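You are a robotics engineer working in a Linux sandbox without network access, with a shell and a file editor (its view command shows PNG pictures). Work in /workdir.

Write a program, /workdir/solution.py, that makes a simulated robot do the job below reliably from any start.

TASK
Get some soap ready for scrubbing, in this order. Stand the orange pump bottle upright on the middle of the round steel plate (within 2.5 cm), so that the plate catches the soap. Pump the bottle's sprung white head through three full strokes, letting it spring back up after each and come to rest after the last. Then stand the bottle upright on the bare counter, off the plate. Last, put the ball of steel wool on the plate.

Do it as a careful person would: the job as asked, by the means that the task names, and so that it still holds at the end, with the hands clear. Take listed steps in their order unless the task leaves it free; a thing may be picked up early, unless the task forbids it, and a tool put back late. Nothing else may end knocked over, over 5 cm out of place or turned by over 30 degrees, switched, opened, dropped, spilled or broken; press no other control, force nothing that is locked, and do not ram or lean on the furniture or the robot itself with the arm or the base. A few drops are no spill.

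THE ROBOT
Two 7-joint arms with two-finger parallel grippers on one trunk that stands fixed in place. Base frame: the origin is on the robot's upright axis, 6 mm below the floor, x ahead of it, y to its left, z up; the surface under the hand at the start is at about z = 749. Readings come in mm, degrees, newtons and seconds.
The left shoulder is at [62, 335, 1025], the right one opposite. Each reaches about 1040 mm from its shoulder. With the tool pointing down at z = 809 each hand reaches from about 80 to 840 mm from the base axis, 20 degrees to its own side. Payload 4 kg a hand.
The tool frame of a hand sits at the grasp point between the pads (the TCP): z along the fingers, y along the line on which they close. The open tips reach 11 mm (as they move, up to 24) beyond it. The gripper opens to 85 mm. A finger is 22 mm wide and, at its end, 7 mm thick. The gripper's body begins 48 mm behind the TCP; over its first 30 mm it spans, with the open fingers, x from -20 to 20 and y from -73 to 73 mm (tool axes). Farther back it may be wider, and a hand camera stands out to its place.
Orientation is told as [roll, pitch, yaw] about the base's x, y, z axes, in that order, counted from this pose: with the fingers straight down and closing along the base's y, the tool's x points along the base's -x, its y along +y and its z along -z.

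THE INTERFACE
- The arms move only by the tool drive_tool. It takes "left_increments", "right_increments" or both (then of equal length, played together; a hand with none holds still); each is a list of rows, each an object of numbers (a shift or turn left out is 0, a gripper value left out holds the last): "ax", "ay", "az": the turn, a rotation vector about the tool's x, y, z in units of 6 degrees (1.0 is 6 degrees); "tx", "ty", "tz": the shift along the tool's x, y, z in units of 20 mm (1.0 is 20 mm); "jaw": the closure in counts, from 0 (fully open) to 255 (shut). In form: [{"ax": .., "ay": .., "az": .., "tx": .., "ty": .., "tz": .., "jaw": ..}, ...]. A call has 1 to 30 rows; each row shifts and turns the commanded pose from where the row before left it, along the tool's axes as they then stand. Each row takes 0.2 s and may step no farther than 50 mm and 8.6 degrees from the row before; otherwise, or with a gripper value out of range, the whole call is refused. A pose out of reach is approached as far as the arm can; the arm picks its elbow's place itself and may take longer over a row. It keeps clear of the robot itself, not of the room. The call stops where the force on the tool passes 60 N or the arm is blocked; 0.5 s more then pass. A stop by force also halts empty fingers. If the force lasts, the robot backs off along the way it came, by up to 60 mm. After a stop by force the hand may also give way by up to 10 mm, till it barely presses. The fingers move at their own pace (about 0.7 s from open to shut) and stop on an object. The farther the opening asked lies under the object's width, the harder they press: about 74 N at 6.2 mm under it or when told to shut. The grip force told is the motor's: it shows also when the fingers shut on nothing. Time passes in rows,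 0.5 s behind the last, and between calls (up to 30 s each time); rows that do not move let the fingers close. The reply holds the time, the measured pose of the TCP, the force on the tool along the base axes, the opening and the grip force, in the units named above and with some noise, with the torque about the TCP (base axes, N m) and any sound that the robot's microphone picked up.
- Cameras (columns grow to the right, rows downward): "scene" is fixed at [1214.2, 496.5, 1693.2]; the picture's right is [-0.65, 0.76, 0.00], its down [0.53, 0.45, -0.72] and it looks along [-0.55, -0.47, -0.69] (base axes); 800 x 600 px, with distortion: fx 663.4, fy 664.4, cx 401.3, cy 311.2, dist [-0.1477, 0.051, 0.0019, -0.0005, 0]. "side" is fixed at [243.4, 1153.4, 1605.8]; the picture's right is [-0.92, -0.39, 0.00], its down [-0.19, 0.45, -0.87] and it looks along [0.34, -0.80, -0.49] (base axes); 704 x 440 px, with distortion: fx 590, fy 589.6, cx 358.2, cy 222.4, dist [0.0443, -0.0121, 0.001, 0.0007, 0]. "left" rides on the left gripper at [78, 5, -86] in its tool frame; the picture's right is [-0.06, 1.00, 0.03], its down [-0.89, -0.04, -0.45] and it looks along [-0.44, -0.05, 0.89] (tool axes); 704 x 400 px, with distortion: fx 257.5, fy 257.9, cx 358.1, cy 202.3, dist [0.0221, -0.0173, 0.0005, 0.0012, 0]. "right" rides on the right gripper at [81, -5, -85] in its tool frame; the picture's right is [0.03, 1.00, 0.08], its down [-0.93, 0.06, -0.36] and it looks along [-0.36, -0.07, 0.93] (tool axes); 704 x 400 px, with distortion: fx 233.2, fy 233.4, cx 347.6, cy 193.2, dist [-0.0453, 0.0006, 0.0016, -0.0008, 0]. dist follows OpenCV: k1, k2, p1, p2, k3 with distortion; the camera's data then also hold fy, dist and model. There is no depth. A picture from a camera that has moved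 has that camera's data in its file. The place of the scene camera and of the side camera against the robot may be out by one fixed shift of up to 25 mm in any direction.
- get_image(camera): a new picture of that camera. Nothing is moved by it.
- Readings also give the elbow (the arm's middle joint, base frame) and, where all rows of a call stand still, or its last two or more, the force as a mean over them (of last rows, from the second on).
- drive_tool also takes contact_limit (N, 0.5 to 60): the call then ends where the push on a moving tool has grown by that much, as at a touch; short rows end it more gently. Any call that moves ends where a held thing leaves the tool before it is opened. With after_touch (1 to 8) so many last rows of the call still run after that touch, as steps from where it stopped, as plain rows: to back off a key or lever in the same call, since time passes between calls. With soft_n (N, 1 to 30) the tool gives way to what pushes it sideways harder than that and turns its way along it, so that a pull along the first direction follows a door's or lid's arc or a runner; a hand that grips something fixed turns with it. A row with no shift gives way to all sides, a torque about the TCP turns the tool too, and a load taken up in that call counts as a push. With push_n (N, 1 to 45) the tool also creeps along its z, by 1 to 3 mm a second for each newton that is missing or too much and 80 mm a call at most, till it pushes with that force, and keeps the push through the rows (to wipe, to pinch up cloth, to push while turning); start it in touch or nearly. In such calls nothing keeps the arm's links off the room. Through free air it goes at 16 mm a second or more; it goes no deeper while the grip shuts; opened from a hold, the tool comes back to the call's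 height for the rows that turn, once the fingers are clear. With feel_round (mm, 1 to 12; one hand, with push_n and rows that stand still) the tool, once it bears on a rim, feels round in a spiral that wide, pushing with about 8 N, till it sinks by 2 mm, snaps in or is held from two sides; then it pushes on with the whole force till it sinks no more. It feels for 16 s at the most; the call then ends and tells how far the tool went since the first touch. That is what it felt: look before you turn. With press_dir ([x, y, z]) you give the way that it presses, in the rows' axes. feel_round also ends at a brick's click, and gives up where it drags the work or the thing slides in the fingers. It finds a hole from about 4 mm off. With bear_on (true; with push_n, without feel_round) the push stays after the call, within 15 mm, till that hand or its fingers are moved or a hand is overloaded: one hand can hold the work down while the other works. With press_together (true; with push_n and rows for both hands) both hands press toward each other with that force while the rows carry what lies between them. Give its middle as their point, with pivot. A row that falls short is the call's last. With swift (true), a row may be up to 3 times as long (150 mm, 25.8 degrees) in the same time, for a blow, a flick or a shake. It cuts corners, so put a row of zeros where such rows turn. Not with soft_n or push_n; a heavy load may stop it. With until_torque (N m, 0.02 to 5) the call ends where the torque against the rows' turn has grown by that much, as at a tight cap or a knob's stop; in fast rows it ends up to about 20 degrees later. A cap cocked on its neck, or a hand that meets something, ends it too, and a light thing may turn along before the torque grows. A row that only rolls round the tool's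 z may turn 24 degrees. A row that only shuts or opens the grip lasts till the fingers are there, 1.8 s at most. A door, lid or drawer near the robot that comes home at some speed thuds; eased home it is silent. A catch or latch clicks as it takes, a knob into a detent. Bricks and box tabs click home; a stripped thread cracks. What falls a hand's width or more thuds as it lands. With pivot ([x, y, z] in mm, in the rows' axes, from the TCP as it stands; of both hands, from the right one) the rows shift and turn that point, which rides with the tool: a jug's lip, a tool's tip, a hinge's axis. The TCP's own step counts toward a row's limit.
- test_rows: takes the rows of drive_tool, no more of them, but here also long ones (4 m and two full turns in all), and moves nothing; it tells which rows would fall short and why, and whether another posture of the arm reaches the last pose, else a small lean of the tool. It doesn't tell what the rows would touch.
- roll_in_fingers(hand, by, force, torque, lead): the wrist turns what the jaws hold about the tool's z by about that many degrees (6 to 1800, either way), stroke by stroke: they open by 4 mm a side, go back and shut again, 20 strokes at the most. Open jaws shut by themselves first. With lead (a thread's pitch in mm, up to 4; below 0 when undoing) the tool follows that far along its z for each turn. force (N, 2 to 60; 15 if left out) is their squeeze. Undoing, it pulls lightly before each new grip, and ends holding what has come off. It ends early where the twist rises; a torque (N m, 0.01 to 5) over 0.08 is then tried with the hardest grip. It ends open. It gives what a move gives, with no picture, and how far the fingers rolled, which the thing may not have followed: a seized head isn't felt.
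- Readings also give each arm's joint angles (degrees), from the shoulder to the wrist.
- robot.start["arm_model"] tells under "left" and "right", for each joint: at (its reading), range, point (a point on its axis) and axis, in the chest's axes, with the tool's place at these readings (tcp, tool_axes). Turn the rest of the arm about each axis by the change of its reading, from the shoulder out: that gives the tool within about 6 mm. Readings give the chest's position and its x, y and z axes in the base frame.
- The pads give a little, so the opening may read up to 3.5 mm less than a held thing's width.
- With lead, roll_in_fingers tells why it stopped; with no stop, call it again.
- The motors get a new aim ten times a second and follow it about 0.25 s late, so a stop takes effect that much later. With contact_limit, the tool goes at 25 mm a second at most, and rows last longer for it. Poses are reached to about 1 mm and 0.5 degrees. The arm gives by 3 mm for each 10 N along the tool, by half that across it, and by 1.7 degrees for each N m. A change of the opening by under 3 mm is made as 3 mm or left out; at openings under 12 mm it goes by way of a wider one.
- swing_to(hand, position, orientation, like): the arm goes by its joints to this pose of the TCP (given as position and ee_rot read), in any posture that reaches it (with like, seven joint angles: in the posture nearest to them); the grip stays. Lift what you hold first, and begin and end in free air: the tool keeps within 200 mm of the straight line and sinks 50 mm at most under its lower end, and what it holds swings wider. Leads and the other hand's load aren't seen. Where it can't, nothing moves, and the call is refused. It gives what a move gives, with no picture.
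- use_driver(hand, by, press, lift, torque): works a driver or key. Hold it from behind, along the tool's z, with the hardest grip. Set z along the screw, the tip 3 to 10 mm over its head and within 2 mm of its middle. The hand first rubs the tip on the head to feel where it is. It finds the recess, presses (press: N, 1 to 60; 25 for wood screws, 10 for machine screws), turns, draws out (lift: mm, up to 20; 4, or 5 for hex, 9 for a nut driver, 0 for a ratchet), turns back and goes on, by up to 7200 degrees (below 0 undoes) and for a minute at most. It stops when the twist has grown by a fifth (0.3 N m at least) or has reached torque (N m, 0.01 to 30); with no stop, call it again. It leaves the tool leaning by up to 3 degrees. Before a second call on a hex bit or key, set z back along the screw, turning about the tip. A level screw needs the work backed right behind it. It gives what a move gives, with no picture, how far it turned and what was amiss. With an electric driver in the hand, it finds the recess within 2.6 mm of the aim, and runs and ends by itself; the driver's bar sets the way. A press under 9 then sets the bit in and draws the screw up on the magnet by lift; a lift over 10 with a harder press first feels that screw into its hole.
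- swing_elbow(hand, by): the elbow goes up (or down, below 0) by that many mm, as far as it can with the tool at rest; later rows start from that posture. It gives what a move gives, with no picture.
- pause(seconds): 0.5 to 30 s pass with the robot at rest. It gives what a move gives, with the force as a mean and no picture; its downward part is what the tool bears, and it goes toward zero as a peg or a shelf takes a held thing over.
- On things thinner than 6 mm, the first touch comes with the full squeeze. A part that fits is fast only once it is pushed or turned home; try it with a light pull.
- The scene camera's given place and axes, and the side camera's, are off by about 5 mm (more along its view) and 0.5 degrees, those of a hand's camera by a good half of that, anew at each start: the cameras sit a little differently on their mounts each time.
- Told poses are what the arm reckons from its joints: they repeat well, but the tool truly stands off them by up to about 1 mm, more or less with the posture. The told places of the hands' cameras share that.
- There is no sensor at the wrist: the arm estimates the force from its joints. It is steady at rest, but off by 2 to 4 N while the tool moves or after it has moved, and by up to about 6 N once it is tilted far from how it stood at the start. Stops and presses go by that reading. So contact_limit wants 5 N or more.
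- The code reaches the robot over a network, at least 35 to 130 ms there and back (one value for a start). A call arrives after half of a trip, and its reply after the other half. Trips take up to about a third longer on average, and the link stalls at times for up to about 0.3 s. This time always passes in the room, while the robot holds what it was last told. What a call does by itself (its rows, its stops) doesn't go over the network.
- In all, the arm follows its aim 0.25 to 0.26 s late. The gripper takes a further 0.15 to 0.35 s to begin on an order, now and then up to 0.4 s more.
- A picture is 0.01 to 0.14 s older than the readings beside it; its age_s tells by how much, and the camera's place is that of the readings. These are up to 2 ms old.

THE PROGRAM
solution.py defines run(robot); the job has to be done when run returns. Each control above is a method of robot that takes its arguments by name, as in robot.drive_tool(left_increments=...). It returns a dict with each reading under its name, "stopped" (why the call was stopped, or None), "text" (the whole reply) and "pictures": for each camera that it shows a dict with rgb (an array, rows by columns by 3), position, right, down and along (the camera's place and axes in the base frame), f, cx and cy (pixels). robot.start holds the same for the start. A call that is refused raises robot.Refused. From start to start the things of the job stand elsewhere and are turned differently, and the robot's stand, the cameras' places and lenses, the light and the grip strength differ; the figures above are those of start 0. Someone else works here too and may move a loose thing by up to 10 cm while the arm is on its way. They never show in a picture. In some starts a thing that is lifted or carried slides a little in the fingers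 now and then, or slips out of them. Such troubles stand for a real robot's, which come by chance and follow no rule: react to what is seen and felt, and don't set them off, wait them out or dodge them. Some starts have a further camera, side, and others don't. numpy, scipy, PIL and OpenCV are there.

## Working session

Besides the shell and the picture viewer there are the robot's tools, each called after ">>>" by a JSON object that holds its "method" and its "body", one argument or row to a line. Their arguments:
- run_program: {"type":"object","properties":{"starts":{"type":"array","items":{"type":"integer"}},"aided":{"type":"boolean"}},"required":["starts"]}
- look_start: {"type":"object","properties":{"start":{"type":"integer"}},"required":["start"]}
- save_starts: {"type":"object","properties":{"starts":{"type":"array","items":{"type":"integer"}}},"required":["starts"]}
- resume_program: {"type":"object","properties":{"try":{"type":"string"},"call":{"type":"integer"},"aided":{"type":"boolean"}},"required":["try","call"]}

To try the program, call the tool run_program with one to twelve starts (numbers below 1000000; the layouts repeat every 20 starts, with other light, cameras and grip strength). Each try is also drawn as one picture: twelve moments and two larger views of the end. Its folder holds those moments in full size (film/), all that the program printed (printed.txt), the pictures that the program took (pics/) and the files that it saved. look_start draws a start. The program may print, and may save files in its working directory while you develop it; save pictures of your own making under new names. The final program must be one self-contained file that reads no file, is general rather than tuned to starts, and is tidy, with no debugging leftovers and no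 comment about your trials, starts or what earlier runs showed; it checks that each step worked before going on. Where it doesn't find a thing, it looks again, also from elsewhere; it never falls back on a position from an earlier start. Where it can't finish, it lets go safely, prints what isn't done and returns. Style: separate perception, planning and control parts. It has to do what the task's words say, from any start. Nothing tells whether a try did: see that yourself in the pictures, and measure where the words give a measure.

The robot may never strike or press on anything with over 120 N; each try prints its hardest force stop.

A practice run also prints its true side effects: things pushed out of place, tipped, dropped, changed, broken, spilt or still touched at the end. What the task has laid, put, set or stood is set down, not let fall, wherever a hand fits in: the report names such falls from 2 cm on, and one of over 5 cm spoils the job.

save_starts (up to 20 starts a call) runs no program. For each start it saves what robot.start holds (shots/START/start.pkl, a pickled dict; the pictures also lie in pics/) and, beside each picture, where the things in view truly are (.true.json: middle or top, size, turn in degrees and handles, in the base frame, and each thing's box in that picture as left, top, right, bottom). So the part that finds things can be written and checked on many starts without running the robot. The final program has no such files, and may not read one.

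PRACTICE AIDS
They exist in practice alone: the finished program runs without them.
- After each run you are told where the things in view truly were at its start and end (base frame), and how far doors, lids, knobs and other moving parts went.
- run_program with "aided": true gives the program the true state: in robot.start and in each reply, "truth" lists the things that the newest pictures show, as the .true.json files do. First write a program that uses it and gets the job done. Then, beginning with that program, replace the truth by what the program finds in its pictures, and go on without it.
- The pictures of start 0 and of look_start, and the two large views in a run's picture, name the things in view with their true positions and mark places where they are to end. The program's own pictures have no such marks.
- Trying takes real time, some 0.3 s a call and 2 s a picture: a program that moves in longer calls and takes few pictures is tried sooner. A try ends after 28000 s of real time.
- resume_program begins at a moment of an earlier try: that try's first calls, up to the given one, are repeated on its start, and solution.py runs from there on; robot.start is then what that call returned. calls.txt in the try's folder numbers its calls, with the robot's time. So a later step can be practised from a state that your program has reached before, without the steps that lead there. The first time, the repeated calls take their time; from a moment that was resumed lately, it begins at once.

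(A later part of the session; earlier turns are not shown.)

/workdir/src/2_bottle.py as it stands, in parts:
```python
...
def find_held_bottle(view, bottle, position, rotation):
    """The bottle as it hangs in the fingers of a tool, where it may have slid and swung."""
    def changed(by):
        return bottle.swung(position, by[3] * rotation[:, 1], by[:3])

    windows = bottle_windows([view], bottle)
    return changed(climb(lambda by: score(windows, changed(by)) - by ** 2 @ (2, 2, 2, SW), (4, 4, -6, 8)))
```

```bash
cd /workdir && cat src/5_arm.py src/6_plan.py
```

```text
# ---------------------------------------------------------------------------------------------
# Planning
# ---------------------------------------------------------------------------------------------

def shortfall(value, wanted, step):
    """A cost that is zero where a value is as large as wanted and one where it is a step short."""
    return (np.maximum(wanted - value, 0) / step) ** 2


def hand_spheres(width):
    """Spheres (x, y, z, radius) that cover the hand in its own frame; the first six are the pads."""
    gap, tip = width / 2, tip_reach(width)
    paired = ((6, gap + 3, tip - 6, 6), (-6, gap + 3, tip - 6, 6), (0, gap + 3, tip - 28, 12),
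              (0, gap + 12, tip - 52, 19), (0, 43 + gap / 4, -65, 20), (55, 25, -147, 30))
    single = [(82, 0, -99, 30), (-45, 0, -100, 22)] + [(0, 0, -z, 41) for z in range(88, 280, 42)]
    return np.array([(x, side * y, z, radius) for x, y, z, radius in paired for side in (-1, 1)] + single)


class Arm:
    """One arm's kinematics. Its methods work on stacks of postures, in radians."""

    def __init__(self, hand, start):
        model = start["arm_model"][hand]
        chest, axes = np.array(start["chest position"], float), np.array(start["chest axes"], float)
        self.zero = np.radians(model["at"])
        self.lowest, self.highest = np.radians(model["range"]).T
        self.points = chest + np.vstack([model["point"], model["tcp"]]) @ axes
        self.axes = unit(np.array(model["axis"]) @ axes)
        self.tool = Rotation.from_matrix((np.array(model["tool_axes"]) @ axes).T).as_matrix()
        self.shoulder = self.points[1]
        position, rotation = tool_pose(start, hand)
        camera = View(hand, start["pictures"][hand], start)
        self.eye = (camera.origin - position) @ rotation
        self.gaze = unit(camera.axes[2] - 0.2 * camera.axes[1]) @ rotation

    def chain(self, joints):
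        """The places of the joints and the TCP, the joints' axes and the tool's rotation."""
        rotation = np.broadcast_to(np.eye(3), joints.shape[:-1] + (3, 3))
        points, axes = [np.broadcast_to(self.points[0], joints.shape[:-1] + (3,))], []
        for axis, link, angle in zip(self.axes, np.diff(self.points, axis=0), np.moveaxis(joints - self.zero, -1, 0)):
            cross, angle = np.cross(np.eye(3), axis), angle[..., None, None]
            axes.append(rotation @ axis)
            rotation = rotation @ (np.eye(3) + np.sin(angle) * cross + (1 - np.cos(angle)) * (cross @ cross))
            points.append(points[-1] + rotation @ link)
        return np.stack(points, axis=-2), np.stack(axes, axis=-2), rotation @ self.tool

    def pose(self, joints):
        points, _, rotation = self.chain(joints)
        return points[..., -1, :], rotation

    def solve(self, positions, rotations, joints, rounds):
        """Move postures the least way toward poses, as the robot does; also tell which arrive."""
        for _ in range(rounds):
            points, axes, tool = self.chain(joints)
            twist = Rotation.from_matrix(rotations @ tool.swapaxes(1, 2)).as_rotvec()
            error = np.c_[positions - points[:, -1], 300 * twist]
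            effect = np.concatenate([np.cross(axes, points[:, -1:] - points[:, :-1]), 300 * axes], axis=2)
            step = (effect @ np.linalg.solve(effect.swapaxes(1, 2) @ effect + 100 * np.eye(6), error[..., None]))[..., 0]
            joints = joints + step / np.maximum(1, np.abs(step).max(axis=1, keepdims=True) / 0.35)
        return joints, np.linalg.norm(error, axis=1) < 3

    def postures(self, positions, rotations, lean):
        """Elbow-up postures for poses, the elbow leaning to one side by about so many radians."""
        wrist = positions - np.linalg.norm(self.points[-1] - self.points[5]) * rotations[..., 2] - self.shoulder
        joints = np.outer(lean, (1, 0, -1.4, 0, 0, 0, 0)) + np.radians((0, 35, 0, 75, 0, 55, 0))
        joints[:, 0] += self.axes[0, 2] * np.arctan2(wrist[:, 1], wrist[:, 0])
        roll = self.pose(joints)[1].swapaxes(1, 2) @ rotations
        joints[:, 6] = np.arctan2(roll[:, 1, 0] - roll[:, 0, 1], roll[:, 0, 0] + roll[:, 1, 1])
        return (self.solve(positions, rotations, joints, 12)[0] + np.pi) % (2 * np.pi) - np.pi

    def rests(self):
        """Postures with the hand drawn up near the shoulder."""
        return np.radians([(swivel, *fold) for swivel in (-60, -30, 0, 30, 55)
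                           for fold in ((0, 0, 75, 0, 100, 0), (-15, 0, 85, 0, 105, 0), (-10, 0, 62, 0, 108, 0))])

    def spheres(self, joints, width):
        """Centres and radii of spheres that cover the hand, the forearm and the upper arm, in this order."""
        points, _, rotation = self.chain(joints)
        hand = hand_spheres(width)
        shares = np.array([(0, 0, 4), (0, 1, 3), (0, 2, 2), (0, 3, 1), (0, 4, 0), (1, 3, 0), (2, 2, 0), (3, 1, 0)]) / 4
        centres = [points[..., -1:, :] + hand[:, :3] @ rotation.swapaxes(-1, -2), shares @ points[..., (1, 3, 5), :]]
        return np.concatenate(centres, axis=-2), np.r_[hand[:, 3], 65, 58, 58, 62, 85, 68, 62, 62]

    def strain(self, joints):
        """A cost for coming near the joints' stops or a straight wrist."""
        room = np.degrees(np.minimum(joints - self.lowest, self.highest - joints)).min(axis=-1)
        cost = shortfall(room, 22, 8) + shortfall(np.abs(np.degrees(joints[..., 5])), 18, 6)
        return np.where(room > 3, cost, np.inf)


@dataclass
class Reach:
    """One way to bring a hand to a pose: along the tool's axis, from a posture that stands off it."""
    position: np.ndarray
    rotation: np.ndarray
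    cost: float
    opening: float = 0.0
    span: float = 0.0
    hand: str = None
    joints: np.ndarray = None
    onward: tuple = ()

    def moved(self, before, after):
        """The same reach for a thing that has moved a little."""
        change = turn(UP, after.yaw - before.yaw)
        return replace(self, position=after.foot + change @ (self.position - before.foot), rotation=change @ self.rotation)


@dataclass
class Route:
    """A carried thing's way: the places of its foot, and how far it has turned at each."""
    feet: np.ndarray
    turns: np.ndarray
    cost: float

    def poses(self, offset, rotation):
        """The tool's poses, from its offset to the foot and its rotation at the start."""
        return self.feet + self.turns @ offset, self.turns @ rotation


def leaning(heading, tilt, roll=0.0):
    """The tool pointing down and tilted toward a heading; without roll, its camera is on the far side."""
    return turn(UP, heading) @ turn(ACROSS, -tilt) @ turn(UP, 180 + roll) @ TOOL_DOWN


def bottle_grips(bottle):
    """Grips on two flat faces of the pump's head, clear above the neck."""
    height = max((HEAD_BOTTOM + HEAD_TOP) / 2, BOTTLE_HEIGHTS[-1] + 35 / bottle.scale)
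    across = (0, 2.0, 0.0, 62.0, HEAD_WIDTH)
    lengthwise = (90, (HEAD_BACK + HEAD_FRONT) / 2, 6.0, OPEN, HEAD_FRONT - HEAD_BACK)
    return [Reach(bottle.point((ahead, 0, height)), bottle.axes @ leaning(heading, tilt, roll),
                  cost + (tilt / 35) ** 2, opening, span * bottle.scale)
            for heading, ahead, cost, opening, span in (across, lengthwise)
            for tilt in range(-50, 51, 10) for roll in (0, 180)]


def fallen_grips(bottle):
    """Grips round the lying body or, for tight places, round the neck with the finger tips."""
    body = (68, 0, range(0, 61, 15), 0.0, OPEN, 2 * bottle.radius)
    neck = (BOTTLE_HEIGHTS[-1], 9, (0, 10, 20), 15.0, 52.0, 2 * BOTTLE_RADII[-1] * bottle.girth)
    grips = []
    for height, short, tilts, cost, opening, span in (body, neck):
        for tilt, bank, roll in itertools.product(tilts, range(-45, 46, 15), (0, 180)):
            rotation = turn(bottle.axes[:, 2], bank) @ leaning(bottle.yaw + 180, tilt, roll)
            grips.append(Reach(bottle.point((0, 0, height)) - short * rotation[:, 2], rotation,
                               cost + ((tilt - 35) / 25) ** 2 + (bank / 15) ** 2, opening, span))
    return grips


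def wool_grips(wool):
    """Grips round the wool with both finger tips just off the surface under it."""
    span = WOOL_SQUEEZE * 2 * wool.radius
    return [Reach(wool.foot + UP * (tip_reach(span) * np.cos(np.radians(tilt)) + 11 * np.sin(np.radians(abs(tilt))) + 3),
                  leaning(heading, tilt), (tilt / 35) ** 2, OPEN, span)
            for heading in range(0, 360, 15) for tilt in (-30, -15, 0, 15, 30, 40, 50, 60, 66)]


def tip_touches(point):
    """Poses in which the lowest part of the shut finger tips just meets a point from above."""
    touches = []
    for heading, tilt in itertools.product(range(0, 360, 20), (-20, 0, 15, 25, 35, 45)):
        rotation = leaning(heading, tilt)
        touches.append(Reach(point - rotation @ (-9 * np.sign(tilt), 0, tip_reach(0)), rotation, (tilt / 22) ** 2))
    return touches


class Planner:
    """Chooses motions that keep the arms clear of the scene and of each other."""

    def __init__(self, arms, scene, joints, widths):
        self.arms, self.scene, self.joints, self.widths = arms, scene, joints, widths

    def clearance(self, hand, joints, width, touching=()):
        """The least distance of an arm from the scene and the trunk; the pads may touch the things named."""
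        centres, radii = self.arms[hand].spheres(joints, width)
        gaps = np.concatenate([self.scene.distance(centres[..., :6, :], touching) + 8,
                               self.scene.distance(centres[..., 6:, :])], axis=-1) - radii
        left, right = (self.arms[side].points[0] for side in HANDS)
        far = centres[..., :-4, :]
        trunk = [outside(apart(far, arm.shoulder) - 60, far[..., 2] - arm.shoulder[2] - 60) for arm in self.arms.values()]
        trunk.append(box_distance(far, right - (250, 100, 100), left + (80, 100, 0)))
        return np.minimum(gaps.min(axis=-1), (np.min(trunk, axis=0) - radii[:-4]).min(axis=-1))

    def arm_gap(self, hand, joints, other_joints):
        """For each posture of one arm, its least distance from some postures of the other."""
        centres, radii = self.arms[hand].spheres(joints, OPEN)
        gaps = [np.linalg.norm(centres[..., None, :] - others, axis=-1) - radii - radii[:, None]
                for others in self.arms[other_hand(hand)].spheres(np.atleast_2d(other_joints), OPEN)[0]]
        return np.min(gaps, axis=(0, -1, -2))

    def follow(self, hand, joints, positions, rotations, width, touching):
        """Lead each of some postures through its own row of poses; give the costs and the postures passed."""
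        arm, cost, passed = self.arms[hand], np.zeros(len(joints)), []
        for step in range(positions.shape[1]):
            joints, alive = joints.copy(), np.flatnonzero(np.isfinite(cost))
            passed.append(joints)
            if len(alive):
                joints[alive], arrived = arm.solve(positions[alive, step], rotations[alive, step], joints[alive], 5)
                gap = self.clearance(hand, joints[alive], width, touching)
                here = arm.strain(joints[alive]) + shortfall(gap, 32, 8)
                cost[alive] = np.where(arrived & (gap > 2), np.maximum(cost[alive], here), np.inf)
        return cost, np.stack(passed, axis=1)

    def reaches(self, options, standoff, touching=()):
        """Those options that an arm can carry out, each with its hand and posture, the cheapest first."""
        found = []
        for hand, opening in itertools.product(HANDS, {option.opening for option in options}):
            arm, now = self.arms[hand], self.joints[hand]
            chosen = [option for option in options if option.opening == opening and option.hand in (None, hand)]
            leans, chosen = np.repeat((0, -0.5, 0.5, np.nan), len(chosen)), chosen * 4
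            rotations = np.array([option.rotation for option in chosen])
            positions = np.array([[option.position - back * option.rotation[:, 2] for back in np.linspace(standoff, 0, 3)]
                                  for option in chosen])
            joints = arm.postures(positions[:, 0], rotations, np.nan_to_num(leans))
            kept = np.isnan(leans)
            joints[kept] = arm.solve(positions[kept, 0], rotations[kept], np.tile(now, (kept.sum(), 1)), 6)[0]
            costs = self.follow(hand, joints, positions, np.stack([rotations] * 3, axis=1), opening, touching)[0]
            costs += np.tanh(2 * np.linalg.norm(joints - now, axis=1)) + 0.3 * (joints[:, 2] ** 2 + joints[:, 4] ** 2)
            costs += shortfall(apart(positions[:, -1], self.arms[other_hand(hand)].shoulder), 520, 100)
            costs[np.linalg.norm(arm.pose(joints)[0] - positions[:, 0], axis=1) > 3] = np.inf
            found += [replace(option, cost=option.cost + cost, hand=hand, joints=posture)
                      for option, cost, posture in zip(chosen, costs, joints) if np.isfinite(cost)]
        return sorted(found, key=lambda reach: reach.cost)

    def viewpoint(self, target, distance):
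        """A pose from which a hand's camera looks down on a place, its picture lying along the counter."""
        options = []
        for (hand, arm), tilt, roll in itertools.product(self.arms.items(), range(0, 76, 15), range(-90, 91, 15)):
            rotation = leaning(bearing(target - arm.shoulder), tilt, roll)
            gaze = rotation @ arm.gaze
            askew = rotation[:, 1] @ turn(UP, self.scene.counter.yaw)
            options += [Reach(target - farther * distance * gaze - rotation @ arm.eye, rotation,
                              12 * (1 + gaze[2]) + 6 * (1 - askew[0] ** 2) + 8 * farther, hand=hand)
                        for farther in (1, 1.2, 1.5)]
        return cheapest(self.reaches(options, 0), "no hand can look there")

    def press(self):
        options = tip_touches(self.scene.bottle.point((2, 0, HEAD_TOP)))
        return cheapest(self.reaches(options, PRESS_STANDOFF, ("bottle",)), "the pump is out of reach")

    def probe(self):
        """A way to feel the counter at a bare place near the plate."""
        grid = self.scene.counter.grid(10)
        room = np.minimum(self.scene.distance(grid + UP, ("counter",)), self.scene.counter.inset(grid))
        places = peaks(-shortfall(room, 60, 5) - apart(grid, self.scene.plate.foot) / 100, grid, 3, 80)
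        options = [option for place, _ in places for option in tip_touches(place)]
        return cheapest(self.reaches(options, PRESS_STANDOFF, ("counter",)), "the counter is out of reach")

    def routes(self, name, goal):
        """For each amount of turning, the best way for a thing to a goal: low, short and over the counter."""
        thing, routes = getattr(self.scene, name), []
        start = self.scene.resting(thing.foot)
        along, aloft = np.r_[0, np.linspace(0, 1, 7), 1], np.r_[0, np.ones(7), 0]
        aside = np.cross(UP, goal - start) / max(apart(goal, start), 150)
        shapes = np.array(list(itertools.product((0, -50, 50, -100, 100, -170, 170), (CARRY_HEIGHT, 75))))
        feet = np.array([start + np.outer(along, goal - start) + np.outer(4 * along * (1 - along), bow * aside)
                         + np.outer(aloft, lift * UP) for bow, lift in shapes])
        detour = np.abs(shapes[:, 0]) / 120 + (shapes[:, 1] - CARRY_HEIGHT) / 12
        detour += shortfall(self.scene.counter.inset(feet[:, 2:-2]), 55, 20).max(axis=1)
        for angle in range(-150, 151, 25):
            turns = turn(UP, angle * along) @ Rotation.from_rotvec(np.outer(along, thing.righting())).as_matrix()
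            offsets = (thing.extremes() - thing.foot) @ turns.swapaxes(1, 2)
            raised = feet - np.outer(offsets[..., 2].min(axis=1), UP)
            gaps = self.scene.distance((raised[:, :, None] + offsets)[:, 2:-1], (name, "counter")).min(axis=2)
            costs = detour + shortfall(gaps, 22, 6).sum(axis=1) + (angle / 110) ** 2
            routes.append(Route(raised[np.argmin(costs)], turns, costs.min()))
        return routes

    def carries(self, name, grips, goals):
        """The grips from which a thing can be carried to a goal and left there, each with its route."""
        foot, found = getattr(self.scene, name).foot, []
        if name == "bottle" and self.scene.bottle.fallen:
            goals = goals + [(place, cost + 10) for place, cost in self.bare_places()]
        routes = [replace(route, cost=route.cost + cost) for goal, cost in goals for route in self.routes(name, goal)]
        for grip in grips:
            arm = self.arms[grip.hand]
            positions, rotations = map(np.array, zip(*(route.poses(grip.position - foot, grip.rotation) for route in routes)))
            positions = np.concatenate([positions[:, 1:], positions[:, -1:] - STANDOFF * rotations[:, -1:, :, 2]], axis=1)
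            rotations = np.concatenate([rotations[:, 1:], rotations[:, -1:]], axis=1)
            joints = arm.solve(grip.position, grip.rotation, grip.joints[None], 8)[0].repeat(len(routes), axis=0)
            costs, passed = self.follow(grip.hand, joints, positions, rotations, grip.opening, (name, "counter", "plate"))
            found += [(grip.cost + route.cost + cost, replace(grip, onward=tuple(postures)), route)
                      for route, cost, postures in zip(routes, costs, passed) if np.isfinite(cost)]
        return [item[1:] for item in sorted(found, key=lambda item: item[0])]

    def pick(self, name, goals):
        thing = getattr(self.scene, name)
        options = (wool_grips if name == "wool" else fallen_grips if thing.fallen else bottle_grips)(thing)
        grips = self.reaches(options, STANDOFF, (name, "counter") + ("plate",) * (name == "bottle"))
        distinct = {(grip.hand, grip.rotation.tobytes()): grip for grip in reversed(grips)}
        grips = sorted(distinct.values(), key=lambda grip: grip.cost)[:60]
        return cheapest(self.carries(name, grips, goals), f"no arm can take the {name} to its place")[0]

    def carry(self, name, grip, goals):
        held = replace(grip, joints=self.joints[grip.hand])
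        return cheapest(self.carries(name, [held], goals), f"the arm cannot carry the {name} to its place")[1]

    def plate_middle(self):
        return [(self.scene.resting(self.scene.plate.foot), 0.0)]

    def bare_places(self):
        """Some places for the bottle, with their costs: on bare counter and out of the wool's way."""
        scene, counter = self.scene, self.scene.counter
        grid = counter.grid(10).reshape(-1, 3)
        room = np.minimum(scene.distance(grid + 5 * UP, ("bottle", "counter")), counter.inset(grid) - 15) - scene.bottle.radius
        ends = np.array([scene.wool.foot, scene.plate.foot])
        shoulder = min((arm.shoulder for arm in self.arms.values()), key=lambda point: apart(point, ends).max())
        wrists = ends + 130 * unit((shoulder - ends) * (1, 1, 0))
        aside = np.min([from_segment(grid, *line) for line in (ends, wrists, *zip(ends, wrists))], axis=0)
        headroom = scene.distance(grid + UP * HEAD_TOP * scene.bottle.scale, ("bottle",))
        costs = shortfall(room, 50, 10) + shortfall(aside, 170, 35) + shortfall(headroom, 110, 20)
        costs = np.where(room > 10, costs + apart(grid, scene.bottle.foot) / 150, np.inf)
        places = [(place, -value) for place, value in peaks(-costs, grid, 5, 80)]
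        if not places:
            raise Failure("there is no bare place for the bottle")
        return places

    def path(self, hand, goal, mind_other=True):
        """Postures that lead an arm to a goal by straight swings, beginning with its present one."""
        arm, ends = self.arms[hand], np.array([self.joints[hand], goal])
        positions, rotations = arm.pose(ends)
        inward = unit((arm.shoulder - positions) * (1, 1, 0))
        drawn = [arm.solve(positions + up * UP + back * inward, rotations, ends, 8)[0] for up, back in ((90, 70), (200, 110))]
        nodes = np.clip(np.vstack([ends, *drawn, arm.rests()]), arm.lowest + 0.02, arm.highest - 0.02)
        first, second = np.triu_indices(len(nodes), 1)
        sweeps = np.linspace(nodes[first], nodes[second], 14, axis=1)
        gaps = self.clearance(hand, sweeps, self.widths[hand])
        if mind_other:
            gaps = np.minimum(gaps, self.arm_gap(hand, sweeps, self.joints[other_hand(hand)]))
        lengths = np.linalg.norm((nodes[first] - nodes[second]) * (1, 1, 1, 1, 0.6, 0.6, 0.4), axis=1)
        graph = np.zeros((len(nodes),) * 2)
        usable = gaps.min(axis=1) > min(0, gaps[0, 0] - 3)
        graph[first, second] = usable * (0.3 + lengths * (1 + shortfall(gaps, 50, 10).mean(axis=1)))
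        before, order = dijkstra(graph, directed=False, indices=1, return_predecessors=True)[1], [0]
        while order[-1] != 1:
            order.append(before[order[-1]])
            if order[-1] < 0:
                raise Failure(f"the {hand} arm has no clear way")
        return nodes[order]

    def retreat(self, hand, other_postures):
        """A path to the resting posture that is best out of the way of some postures of the other arm."""
        rests = self.arms[hand].rests()
        costs = shortfall(self.clearance(hand, rests, OPEN), 80, 15) + np.linalg.norm(rests - self.joints[hand], axis=1)
        for rest in rests[np.argsort(costs + shortfall(self.arm_gap(hand, rests, other_postures), 160, 30))[:5]]:
            with suppress(Failure):
                return self.path(hand, rest)
        return self.joints[hand][None]

    def make_way(self, reach):
        """A path that takes the other arm out of the way of a reach; it stays if it is clear already."""
        path, other = self.path(reach.hand, reach.joints, mind_other=False), other_hand(reach.hand)
        end = self.arms[reach.hand].solve(reach.position, reach.rotation, reach.joints[None], 8)[0]
        swept = np.vstack([*np.linspace(path[:-1], path[1:], 6)[1:], end, *reach.onward])
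        return self.joints[other][None] if self.arm_gap(other, self.joints[other], swept) > 70 else self.retreat(other, swept)


def other_hand(hand):
    return HANDS[1 - HANDS.index(hand)]


def cheapest(choices, complaint):
    if not choices:
        raise Failure(complaint)
    return choices[0]
```

```bash
cd /workdir && cat src/7_link.py src/8_job.py src/debug.py hook_tip.py build.sh rep.py
```

```text
# ---------------------------------------------------------------------------------------------
# Control
# ---------------------------------------------------------------------------------------------

def rows_through(positions, rotations, pace):
    """The rows of drive_tool that lead through some poses at up to so many mm a row."""
    rows = []
    for shift, rotation, onward in zip(np.diff(positions, axis=0), rotations, rotations[1:]):
        twist = Rotation.from_matrix(rotation.T @ onward).as_rotvec(degrees=True)
        count = int(np.ceil(max(np.linalg.norm(shift) / pace, np.linalg.norm(twist) / 6, 1)))
        for row in range(count):
            axes = rotation @ Rotation.from_rotvec(twist * row / count, degrees=True).as_matrix()
            amounts = np.r_[shift @ axes / 20, twist / 6] / count
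            rows.append(dict(zip(("tx", "ty", "tz", "ax", "ay", "az"), amounts.tolist())))
    return rows


class Link:
    """The robot's controls, with its newest readings."""

    def __init__(self, robot):
        self.robot, self.readings = robot, dict(robot.start)

    def call(self, control, **arguments):
        """Give an order and tell whether it ran to its end."""
        reply = getattr(self.robot, control)(**arguments)
        self.readings.update(reply)
        return not reply.get("stopped")

    def pose(self, hand):
        return tool_pose(self.readings, hand)

    def joints(self, hand):
        return np.radians(self.readings[hand + "_joint angles"])

    def width(self, hand):
        return self.readings[hand + "_width"]

    def squeeze(self, hand):
        return self.readings[hand + "_grip_force"]

    def upward_force(self, hand):
        return self.readings[hand + "_force"][2]

    def view(self, camera):
        self.call("get_image", camera=camera)
        return View(camera, self.readings["pictures"][camera], self.readings)

    def drive(self, hand, rows, **options):
        return all(self.call("drive_tool", **{hand + "_increments": rows[first:first + 30]}, **options)
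                   for first in range(0, len(rows), 30))

    def follow(self, hand, positions, rotations, pace, **options):
        """Move through some poses and tell whether the hand arrived."""
        position, rotation = self.pose(hand)
        rows = rows_through([position, *positions], [rotation, *rotations], pace)
        return self.drive(hand, rows, **options) and np.linalg.norm(self.pose(hand)[0] - positions[-1]) < 5

    def shift(self, hand, offset, pace, **options):
        position, rotation = self.pose(hand)
        return self.drive(hand, rows_through([position, position + offset], [rotation] * 2, pace), **options)

    def set_jaws(self, hand, opening):
        self.drive(hand, [{"jaw": round(255 * (1 - opening / OPEN))}, {}, {}])

    def swing(self, hand, position, rotation, joints):
        orientation = Rotation.from_matrix(rotation @ TOOL_DOWN).as_euler("xyz", degrees=True)
        return self.call("swing_to", hand=hand, position=position.tolist(), orientation=orientation.tolist(),
                         like=np.degrees(joints).tolist())


class Job:
    """The steps of the job. Each one looks at its result and is repeated until that is right."""

    def __init__(self, robot):
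        self.link = Link(robot)
        self.arms = {hand: Arm(hand, robot.start) for hand in HANDS}
        self.views = [View(camera, picture, robot.start) for camera, picture in robot.start["pictures"].items()]
        self.scene = None
        self.held = None
        self.strokes = 0

    def planner(self):
        return Planner(self.arms, self.scene, {hand: self.link.joints(hand) for hand in HANDS},
                       {hand: self.link.width(hand) for hand in HANDS})

    def swing(self, hand, path):
        """Follow postures in short swings, or by rows where the robot finds no swing."""
        arm = self.arms[hand]
        for start, end in zip(path, path[1:]):
            pieces = int(np.abs((end - start) / (1, 1, 1, 1, 1.5, 1.5, 3)).max() / 0.9) + 1
            for joints in np.linspace(start, end, pieces + 1)[1:]:
                try:
                    arrived = self.link.swing(hand, *arm.pose(joints), joints)
                except self.link.robot.Refused:
                    arrived = self.link.follow(hand, *arm.pose(np.linspace(self.link.joints(hand), joints, 9)[1:]), 30)
                if not arrived:
                    raise Failure(f"the {hand} arm was held up on its way")

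    def go_to(self, reach):
        self.swing(other_hand(reach.hand), self.planner().make_way(reach))
        self.swing(reach.hand, self.planner().path(reach.hand, reach.joints))

    def withdraw(self, hand, distance=STANDOFF):
        self.link.shift(hand, -distance * self.link.pose(hand)[1][:, 2], 12)

    def look_at(self, place, distance):
        reach = self.planner().viewpoint(place, distance)
        self.go_to(reach)
        return self.link.view(reach.hand)

    def look_along_counter(self, shares):
        counter = self.scene.counter
        return [self.look_at(counter.to_base((share * counter.length, 0, 0)), 1.2 * counter.depth) for share in shares]

    def get_bearings(self):
        """Find the bottle and the counter before the arms go anywhere; at most the wrists turn to see more."""
        height = min(self.link.pose(hand)[0][2] for hand in HANDS)
        for attempt in range(4):
            for hand in HANDS:
                joints = self.link.joints(hand)
                if attempt:
                    self.swing(hand, [joints, np.r_[joints[:6], joints[6] - np.copysign(0.8, joints[6])]])
                self.link.set_jaws(hand, 0)
                self.views.append(self.link.view(hand))
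            self.scene = first_sight(self.views, height - 560, height - 120)
            if self.scene is not None:
                return
        raise Failure("the bottle and the counter are not to be seen")

    def survey(self):
        self.get_bearings()
        for shares in ((0.3, 0.0, -0.3), (-0.15, 0.15), (0.42, -0.42)):
            self.views += self.look_along_counter(shares)
            self.scene = survey_scene(self.views, self.scene)
            if self.scene.plate is not None and self.scene.wool is not None:
                return
        raise Failure("the plate or the steel wool is not to be seen")

    def feel_counter(self):
        """Touch the counter lightly, as the cameras give its height only roughly."""
        reach = self.planner().probe()
        self.link.set_jaws(reach.hand, 0)
        self.go_to(reach)
        if self.link.follow(reach.hand, [reach.position + 16 * UP], [reach.rotation], 5, contact_limit=GUARD_FORCE):
            touched = not self.link.shift(reach.hand, -32 * UP, 1.2, contact_limit=TOUCH_FORCE)
            error = (self.link.pose(reach.hand)[0] - reach.position)[2]
            self.scene.lift(error if touched and abs(error) < 13 else 0)
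        self.withdraw(reach.hand, PRESS_STANDOFF)

    def glance(self, name, view):
        """Update a thing's place from one view and tell whether it was seen."""
        thing = track(view, self.scene, name)
        if thing is not None:
            setattr(self.scene, name, thing)
        return thing is not None

    def search(self, name):
        """Find a thing anew: from either side of its last place, and then from all along the counter."""
        counter, views = self.scene.counter, []
        last = np.clip(counter.to_local(getattr(self.scene, name).foot)[0] / counter.length, -0.25, 0.25)
        for shares in ((last + 0.12, last - 0.12), (-0.35, 0.0, 0.4)):
            views += self.look_along_counter(shares)
            thing = find_again(views, self.scene, name)
            if thing is not None:
                setattr(self.scene, name, thing)
                self.scene.plate = find_again(views, self.scene, "plate") or self.scene.plate
                return
        raise Failure(f"the {name} is not to be seen on the counter")

    def locate(self, name, view):
        """Make sure of a thing's place: a view that shows it where it should be will do, else it is searched for."""
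        expected = getattr(self.scene, name)
        if not (self.glance(name, view) and displacement(expected, getattr(self.scene, name)) < 20):
            self.search(name)

    def approach(self, name, plan, stops):
        """Bring a hand to a thing, looking at each stop on the way, and begin anew if the thing has moved."""
        for _ in range(ATTEMPTS):
            planned, reach = getattr(self.scene, name), plan(self.planner())
            self.go_to(reach)
            self.link.set_jaws(reach.hand, reach.opening)
            for back in stops:
                aimed = getattr(self.scene, name)
                aim = reach.moved(planned, aimed)
                arrived = self.link.follow(aim.hand, [aim.position - back * aim.rotation[:, 2]], [aim.rotation], 5,
                                           contact_limit=GUARD_FORCE)
                seen = self.glance(name, self.link.view(aim.hand))
                found = getattr(self.scene, name)
                if not (arrived and seen and displacement(planned, found) < 25 and displacement(aimed, found) < 9 + back / 6):
                    break
            else:
                return aim
            self.withdraw(aim.hand, stops[0] + (self.link.pose(aim.hand)[0] - aim.position) @ aim.rotation[:, 2])
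            self.search(name)
        raise Failure(f"the hand does not get to the {name}")

    def holds(self, grip):
        return self.link.squeeze(grip.hand) > 1.5 and abs(self.link.width(grip.hand) - grip.span) < 6

    def take(self, name, goals):
        """Grip a thing so that it can be carried to one of the goals; tell whether it is held."""
        grip = self.approach(name, lambda planner: planner.pick(name, goals(planner)), (STANDOFF, 48, 0))
        self.link.set_jaws(grip.hand, 0 if name == "bottle" else grip.span)
        self.held = grip
        return self.holds(grip)

    def carry(self, name, goals):
        """Bring the held thing over one of the goals and set it down; tell whether it got there."""
        hand, early = self.held.hand, 0
        for _ in range(ATTEMPTS):
            thing, (position, rotation) = getattr(self.scene, name), self.link.pose(hand)
            planner = self.planner()
            route = planner.carry(name, replace(self.held, position=position, rotation=rotation), goals(planner))
            positions, rotations = route.poses(position - thing.foot, rotation)
            self.link.follow(hand, positions[1:-1], rotations[1:-1], 14)
            thing = carried(thing, position, rotation, *self.link.pose(hand))
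            setattr(self.scene, name, thing)
            if not self.holds(self.held):
                return False
            view = self.link.view(hand)
            if name == "bottle":
                thing = self.scene.bottle = find_held_bottle(view, thing, *self.link.pose(hand))
            goal = route.feet[-1]
            if self.scene.on_plate(goal):
                self.glance("plate", view)
                goal = self.scene.resting(self.scene.plate.foot)
            if apart(goal, thing.foot) < 25:
                if self.lower(name, goal) or early:
                    return True
                early += 1
        raise Failure(f"the {name} does not get to its place")

    def lower(self, name, goal):
        """Right the held thing, lower it onto a goal and tell whether it came all the way down."""
        hand, thing = self.held.hand, getattr(self.scene, name)
        position, rotation = self.link.pose(hand)
        righting, height = Rotation.from_rotvec(thing.righting()).as_matrix(), thing.foot[2] - goal[2]
        self.link.follow(hand, [goal + height * UP + righting @ (position - thing.foot)], [righting @ rotation], 8)
        if self.link.shift(hand, (7 - height) * UP, 5, contact_limit=GUARD_FORCE):
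            self.link.shift(hand, -8 * UP, 1.2, contact_limit=TOUCH_FORCE)
        setattr(self.scene, name, carried(thing, position, rotation, *self.link.pose(hand)))
        return getattr(self.scene, name).foot[2] - goal[2] < 7

    def let_go(self):
        grip, self.held = self.held, None
        self.link.set_jaws(grip.hand, grip.opening)
        self.withdraw(grip.hand)

    def move(self, name, goals, done):
        """Take a thing to one of the goals, again and again until the scene looks as it should."""
        for _ in range(ATTEMPTS):
            placed = self.take(name, goals) and self.carry(name, goals)
            hand = self.held.hand
            self.let_go()
            if placed:
                view = self.link.view(hand)
                self.locate(name, view)
                if self.scene.on_plate(getattr(self.scene, name).foot):
                    self.locate("plate", view)
            else:
                self.search(name)
            if done():
                return
        raise Failure(f"the {name} does not stay in its place")

    def stand_bottle_on_plate(self):
        self.move("bottle", Planner.plate_middle, self.scene.bottle_centred)

    def press(self, hand):
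        """Push the head down step by step till it stops, let it spring back and tell whether that was a full stroke."""
        (start, rotation), length = self.link.pose(hand), STROKE * self.scene.bottle.scale
        ordered, made, depths, touch = np.zeros(3), np.zeros(3), [-np.inf, 0.0], np.inf
        unloaded = self.link.upward_force(hand)
        while depths[-1] < PRESS_GAP + 2 * length:
            step = np.r_[np.clip(-0.7 * made[:2], -1.5, 1.5), -PRESS_STEP]
            if not self.link.shift(hand, step, 5):
                break
            ordered += step
            made = self.link.pose(hand)[0] - start
            depths.append(-made[2])
            force = self.link.upward_force(hand) - unloaded
            touch = min(touch, depths[-1]) if made[2] - ordered[2] > 1.5 else np.inf
            if depths[-1] - depths[-3] < 0.8 and (depths[-1] - touch > 0.7 * length or force > PRELOAD_FORCE):
                break
            if np.linalg.norm(made - ordered) > PRESS_LAG or force > PRESS_FORCE:
                self.link.drive(hand, [{}] * 10, push_n=PRESS_FORCE, press_dir=(-UP @ rotation).tolist())
                break
        self.link.shift(hand, -ordered, 6)
        self.link.follow(hand, [start], [rotation], 5)
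        self.link.call("pause", seconds=2)
        return 0.5 * length < depths[-1] - PRESS_GAP < 2 * length

    def pump(self):
        for _ in range(ATTEMPTS):
            if not self.scene.bottle_centred():
                self.stand_bottle_on_plate()
            aim = self.approach("bottle", Planner.press, (PRESS_STANDOFF, PRESS_GAP))
            aimed = self.scene.bottle
            while self.strokes < STROKES:
                view = self.link.view(aim.hand)
                self.glance("plate", view)
                in_place = self.glance("bottle", view) and displacement(aimed, self.scene.bottle) < 8
                if not (in_place and self.scene.bottle_centred() and self.press(aim.hand)):
                    break
                self.strokes += 1
            self.withdraw(aim.hand, PRESS_STANDOFF)
            if self.strokes == STROKES:
                return
            self.search("bottle")
        raise Failure(f"only {self.strokes} full strokes were made")

    def stand_bottle_aside(self):
        self.move("bottle", Planner.bare_places, self.scene.bottle_aside)

    def lay_wool_on_plate(self):
        self.move("wool", Planner.plate_middle, self.scene.wool_on_plate)

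    def clear_hands(self):
        """Set down whatever is still held and draw both arms back."""
        if self.held is not None:
            self.link.shift(self.held.hand, -90 * UP, 2, contact_limit=TOUCH_FORCE)
            self.let_go()
        for hand in HANDS if self.scene is not None else ():
            self.swing(hand, self.planner().retreat(hand, self.link.joints(other_hand(hand))))


def run(robot):
    job = Job(robot)
    steps = [("find the things", job.survey),
             ("feel the counter's height", job.feel_counter),
             ("stand the bottle on the plate", job.stand_bottle_on_plate),
             ("pump three full strokes", job.pump),
             ("stand the bottle on the bare counter", job.stand_bottle_aside),
             ("put the steel wool on the plate", job.lay_wool_on_plate)]
    try:
        while steps:
            steps[0][1]()
            print("Done:", steps.pop(0)[0])
    except (Failure, robot.Refused) as reason:
        print(f"Stopped because {reason}. Not done:", "; ".join(step[0] for step in steps))
    try:
        job.clear_hands()
    except (Failure, robot.Refused) as reason:
        print(f"The arms are not drawn back because {reason}.")


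# ================================ DEV ONLY ================================
import pickle, time, traceback
class Spy:
    def __init__(s, r):
        s.r = r; s.start = r.start; s.Refused = r.Refused; s.T = {}; s.n = 0; s.st = {}; s.tag = 'start'; s.up(r.start)
        for c, p in r.start['pictures'].items(): s.save(c, p)
    def up(s, rep):
        s.st.update({k: v for k, v in rep.items() if k not in ('pictures', 'truth')})
        for t in rep.get('truth') or []: s.T[t['name']] = t
    def save(s, c, p):
        p = dict(p); p['rgb'] = cv2.imencode('.png', np.array(p['rgb'], np.uint8))[1]; s.n += 1
        sc = JOB[0].scene if JOB else None
        est = {k: dict(vars(v)) for k, v in vars(sc).items() if v is not None and k != 'clutter'} if sc else {}
        pickle.dump(dict(cam=c, pic=p, st=dict(s.st), T=dict(s.T), est=est, tag=[f.name for f in traceback.extract_stack() if hasattr(Job, f.name)]), open(f'v{s.n:03d}.pkl', 'wb'))
    def __getattr__(s, name):
        def f(**k):
            try: rep = getattr(s.r, name)(**k)
            except s.Refused as e: log('REFUSED', name, str(e)[:150]); raise
            s.up(rep)
            if name == 'get_image': s.save(k['camera'], rep['pictures'][k['camera']])
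            h = k.get('hand') or k.get('camera') or ('left' if 'left_increments' in k else 'right')
            if name == 'swing_to':
                d = np.abs(np.array(k['like']) - rep[h + '_joint angles']).max()
                if d > 8: log('LIKE off', h, np.round(k['like']), rep[h + '_joint angles'])
            if name == 'drive_tool': log('  drv', h[0], len(k[h + '_increments']), *[s.st[h + '_' + x] for x in ('position', 'force', 'width', 'grip_force')], s.T.get('hand wash pump', {}).get('now'), s.T.get('hand wash bottle', {}).get('tilt'))
            if rep.get('stopped'): log('STOPPED', name, rep['stopped'][:110])
            return rep
        return f
JOB = []; SPY = []; Counter.foot = property(lambda s: s.middle)
def log(*a):
    with open('log.txt', 'a') as F, np.printoptions(precision=1, suppress=True, linewidth=200): print(f"{SPY[0].st['t']:.0f} v{SPY[0].n}" if SPY else '', *a, file=F)
def true_scene():
    t = SPY[0].T; c = t['utility counter']; sc = c['size'][1] / 978; z = c['top'][2]; b = t['hand wash bottle']
    S = Scene(Counter(np.array(c['top']), c['yaw'] - 270, 1030 * sc, 431 * sc), Bottle(np.array([*b['centre'][:2], b['foot_top_z'][0]]), turn(UP, b['yaw'] - 90), sc, sc))
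    if 'steel side plate' in t: S.plate = Plate(np.array([*t['steel side plate']['centre'][:2], z]), 83 * sc, 14.3 * sc)
    if 'steel scourer' in t: S.wool = Wool(S.resting(np.array(t['steel scourer']['centre'])), 33.5 * sc, 32 * sc)
    return S
def _wrap(owner, name, show):
    f = owner[name] if isinstance(owner, dict) else getattr(owner, name)
    def g(*a, **k):
        t = time.process_time(); r = f(*a, **k); log(name, *show(r, *a), f'({time.process_time() - t:.1f}s)'); return r
    owner.__setitem__(name, g) if isinstance(owner, dict) else setattr(owner, name, g)
def _thing(r, name):
    if r is None: return [name, 'NONE']
    t = getattr(true_scene(), name, None) if SPY[0].T else None
    return [name, r.foot, round(r.yaw)] + (['LYING', r.axes[:, 2]] if name == 'bottle' and not r.upright else []) + (['err', r.foot - t.foot, round((r.yaw - t.yaw + 180) % 360 - 180) * (name != 'wool')] if t else [])
_reach = lambda r, *a: [r.hand, 'tilt', round(np.degrees(np.arccos(min(1, -r.rotation[2, 2])))), 'cost', round(r.cost, 1), 'span', round(r.span), np.degrees(r.joints).round()]
[_wrap(globals(), f, lambda r, v, s, n: _thing(r, n) + ['q', (100 * np.array(DEBUG[n])).round()]) for f in ('find_again', 'track')]; _wrap(globals(), 'find_held_bottle', lambda r, v, b, *a: _thing(r, 'bottle') + ['slid', r.foot - b.foot, 'tilt', np.degrees(np.linalg.norm(r.righting())).round()])
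for n in ('first_sight', 'survey_scene'): _wrap(globals(), n, lambda r, *a: sum([['\n   '] + _thing(getattr(r, k), k) for k in ('counter', 'bottle', 'plate', 'wool', 'carton') if getattr(r, k)], [round(r.bottle.scale, 3)]) if r else ['NONE'])
_wrap(Scene, 'lift', lambda r, s, h: [round(h, 1)] + _thing(s.counter, 'counter'))
for n in ('pick', 'press', 'viewpoint', 'probe'): _wrap(Planner, n, _reach)
_wrap(Planner, 'carry', lambda r, *a: [r.feet[-1], 'turn', round(bearing(r.turns[-1][:, 0])), 'cost', round(r.cost, 1)])
for n in ('press', 'lower', 'holds'): _wrap(Job, n, lambda r, *a: ['->', r])
_run, _init = run, Job.__init__
def _i(s, r): _init(s, r); JOB.append(s)
Job.__init__ = _i
SURVEY_ONLY = False
if SURVEY_ONLY:
    def _stop(s): raise Failure('survey only')
    Job.stand_bottle_on_plate = _stop; Job.clear_hands = lambda s: None
#HOOK
def run(robot):
    JOB.clear(); SPY.clear(); SPY.append(Spy(robot)); _run(SPY[0])

_carry = Job.carry
def _tip(s, name, goals):
    rng = np.random.default_rng(int(s.views[0].rgb.sum()))
    s.count = getattr(s, 'count', 0) + 1; hand = s.held.hand
    if name == 'bottle' and s.count == rng.integers(1, 3):
        p, R = s.link.pose(hand); pl = s.planner(); route = pl.carry(name, replace(s.held, position=p, rotation=R), goals(pl)); b = s.scene.bottle
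        P, Rs = route.poses(p - b.foot, R); k = rng.integers(3, 7); s.link.follow(hand, P[1:k], Rs[1:k], 14); s.scene.bottle = carried(b, p, R, *s.link.pose(hand))
        p, R = s.link.pose(hand); d = unit((s.scene.counter.to_base((150, 0, 0)) - p) * (1, 1, 0)) @ turn(UP, rng.uniform(-60, 60))
        s.link.follow(hand, [p - 35 * UP + 70 * d], [turn(np.cross(UP, d), 38) @ R], 10); s.link.set_jaws(hand, 62); log('HOOK tipped False'); return False
    if name == 'wool' and not hasattr(s, 'dropped'):
        s.dropped = 1; p, R = s.link.pose(hand); w = s.scene.wool; d = (s.scene.plate.foot - w.foot) * (1, 1, 0); d -= unit(d) * s.scene.plate.radius * rng.uniform(0.7, 1.1)
        s.link.follow(hand, [p + 35 * UP, p + 35 * UP + d], [R, R], 14); s.scene.wool = carried(w, p, R, *s.link.pose(hand)); s.link.set_jaws(hand, 85); log('HOOK wool False'); return False
    return _carry(s, name, goals)
Job.carry = _tip
#!/bin/bash
cd /workdir; cat src/[0-9]*.py > sol.py
if [ "$1" = dev ]; then cat sol.py src/debug.py > solution.py; elif [ "$1" = final ]; then cp sol.py solution.py; fi
import sys,glob,re,pickle,numpy as np
for r in sorted(sum((glob.glob(f'/workdir/runs/{a}*') for a in sys.argv[1:]),[])):
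    try: L=open(r+'/log.txt').read().split('\n')
    except OSError: print(r,'no log'); continue
    P=open(r+'/printed.txt').read(); err={}
    for l in L:
        m=re.search(r'(track|find_again|find_held_bottle|lift \S+) (\w+) .*err \[(.*?)\]',l)
        if m and 'LYING' not in l:
            e=np.array(m[3].split(),float); k=m[2]; err[k]=max(err.get(k,-99),round(float(e[2] if k=='counter' else np.hypot(*e[:2]))))
    now=[float(m[1]) for l in L if (m:=re.search(r'drv .* (-?[\d.]+) \d+$',l))]; pk=[]; top=0
    for x in now:
        top=max(top,x)
        if x<0.5 and top>1.5: pk.append(top); top=0
    print(r[14:],'t',L[-2].split()[0],'done',P.count('Done:'),err,'strokes',pk,'search',sum('find_again' in l for l in L),*[l for l in P.split('\n') if 'because' in l])
    for l in L:
        if re.search('REFUSED|NONE|False|find_again',l) or ('STOPPED' in l and not ('as was asked' in l and ' v9 ' in l)): print('     ',l[:130])
```

```bash
cd /workdir && sed -i 's/(2, 2, 2, SW)/(2, 2, 2, 0.6)/' src/2_bottle.py && ./build.sh dev && cat t_ly.py data.py | head -120
```

```text
from data import *; import sol,time,sys
from dataclasses import replace
from multiprocessing import Pool
if len(sys.argv)>1: sol.RIGHT_THEN_CARRY=eval(sys.argv[1],vars(sol))
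def f(r):
    S=pickle.load(open(r+'/scene.pkl','rb')); st=load(int(r.split('start')[-1])); arms={h:sol.Arm(h,st) for h in sol.HANDS}; rng=np.random.default_rng(len(r)+int(r.split('start')[-1])); R=[]; b0=S.bottle
    while len(R)<3:
        ax=sol.turn(sol.UP,rng.uniform(0,360))@sol.turn(sol.ACROSS,90)@sol.turn(sol.UP,rng.choice([-1,1])*rng.uniform(52,120)); m=S.plate.foot+sol.circle(rng.uniform(90,220),36)[rng.integers(36)]+b0.radius*sol.UP
        S.bottle=b=replace(b0,foot=m-60*ax[:,2],axes=ax); e=b.extremes(); gap=S.distance(e,('bottle','counter','plate')).min()
        if gap<0 or S.counter.inset(m)<30: continue
        P=sol.Planner(arms,S,{h:np.radians(st[h+'_joint angles']) for h in sol.HANDS},dict(left=0,right=0)); t=time.time()
        try: g=P.pick('bottle',P.bare_places()+P.plate_middle()); R.append(('body' if g.span>50 else 'neck',round(gap),round(g.cost),time.time()-t))
        except sol.Failure: R.append(('nogrip' if not P.reaches(sol.fallen_grips(b),95,('bottle','counter','plate')) else 'nocarry',round(gap),0,time.time()-t))
    return R
R=sum(Pool(2).map(f,runs('01[1-3]_*')),[])
for k in ('body','neck','nogrip','nocarry'): print(k,sum(r[0]==k for r in R),sorted(r[1:3] for r in R if r[0]==k)[:14])
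print(max(r[3] for r in R))
import json,glob,pickle,os,numpy as np
def starts(): return sorted((int(d) for d in os.listdir('/workdir/shots')),key=lambda s:(s%20,s))
def load(s): return pickle.load(open(f'/workdir/shots/{s}/start.pkl','rb'))
def truth(s):
    th={}
    for f in glob.glob(f'/workdir/shots/{s}/pics/*.true.json'):
        for t in json.load(open(f))['things']: th.setdefault(t['name'],t)
    return th
def views(s,side=True):
    import sol
    st=load(s); return st,[sol.View(c,p,st) for c,p in st['pictures'].items() if side or c!='side']
def true_things(t):
    import sol
    c=t['utility counter']; sc=c['size'][1]/978; z=c['top'][2]; b=t['hand wash bottle']
    o=dict(sc=sc,counter=sol.Counter(np.array(c['top']),c['yaw']-270,1030*sc,431*sc),bottle=sol.Bottle(np.array([*b['centre'][:2],b['foot_top_z'][0]]),sol.turn(sol.UP,b['yaw']-90),sc,sc),
      plate=sol.Plate(np.array([*t['steel side plate']['centre'][:2],z]),83*sc,14.3*sc),wool=sol.Wool(np.array([*t['steel scourer']['centre'][:2],z]),33.5*sc,32*sc))
    if 'washing powder box' in t:
        k=t['washing powder box']; o['carton']=sol.Carton(np.array([*k['centre'][:2],z]),k['yaw'],np.array(k['size']))
    return o
def full_truth(s):
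    return {**truth(s%20),**truth(s%20+20),**truth(s%20+5040),**(truth(s) if os.path.isdir(f'/workdir/shots/{s}') else {})}
def runs(*pats): return sorted(r for p in (pats or ['01[1-9]_*','0[2-9]?_*']) for r in glob.glob('/workdir/runs/'+p) if os.path.exists(r+'/v009.pkl'))
def shot(f):
    import sol,cv2
    d=pickle.load(open(f,'rb')); p=dict(d['pic']); p['rgb']=cv2.imdecode(p['rgb'],1); v=sol.View(d['cam'],p,d['st']); v.d=d; v.f=f; return v
def shots(r): return [shot(f) for f in sorted(glob.glob(r+'/v*.pkl'))]
_L={}
def layout_truth(r):
    s=int(r.split('start')[-1].split('/')[0])%20
    if s not in _L:
        t=full_truth(s)
        for q in runs('01[1-4]_*'):
            if int(q.split('start')[-1])%20==s:
                T=pickle.load(open(sorted(glob.glob(q+'/v*.pkl'))[-1],'rb'))['T']
                if 'washing powder box' in T: t['washing powder box']=T['washing powder box']
        _L[s]=t
    return _L[s]
def scene_of(v):
    import sol
    T=true_things({**layout_truth(v.f),**v.d['T']}); T.pop('sc'); S=sol.Scene(**T); S.wool.foot=S.resting(S.wool.foot); return S
```

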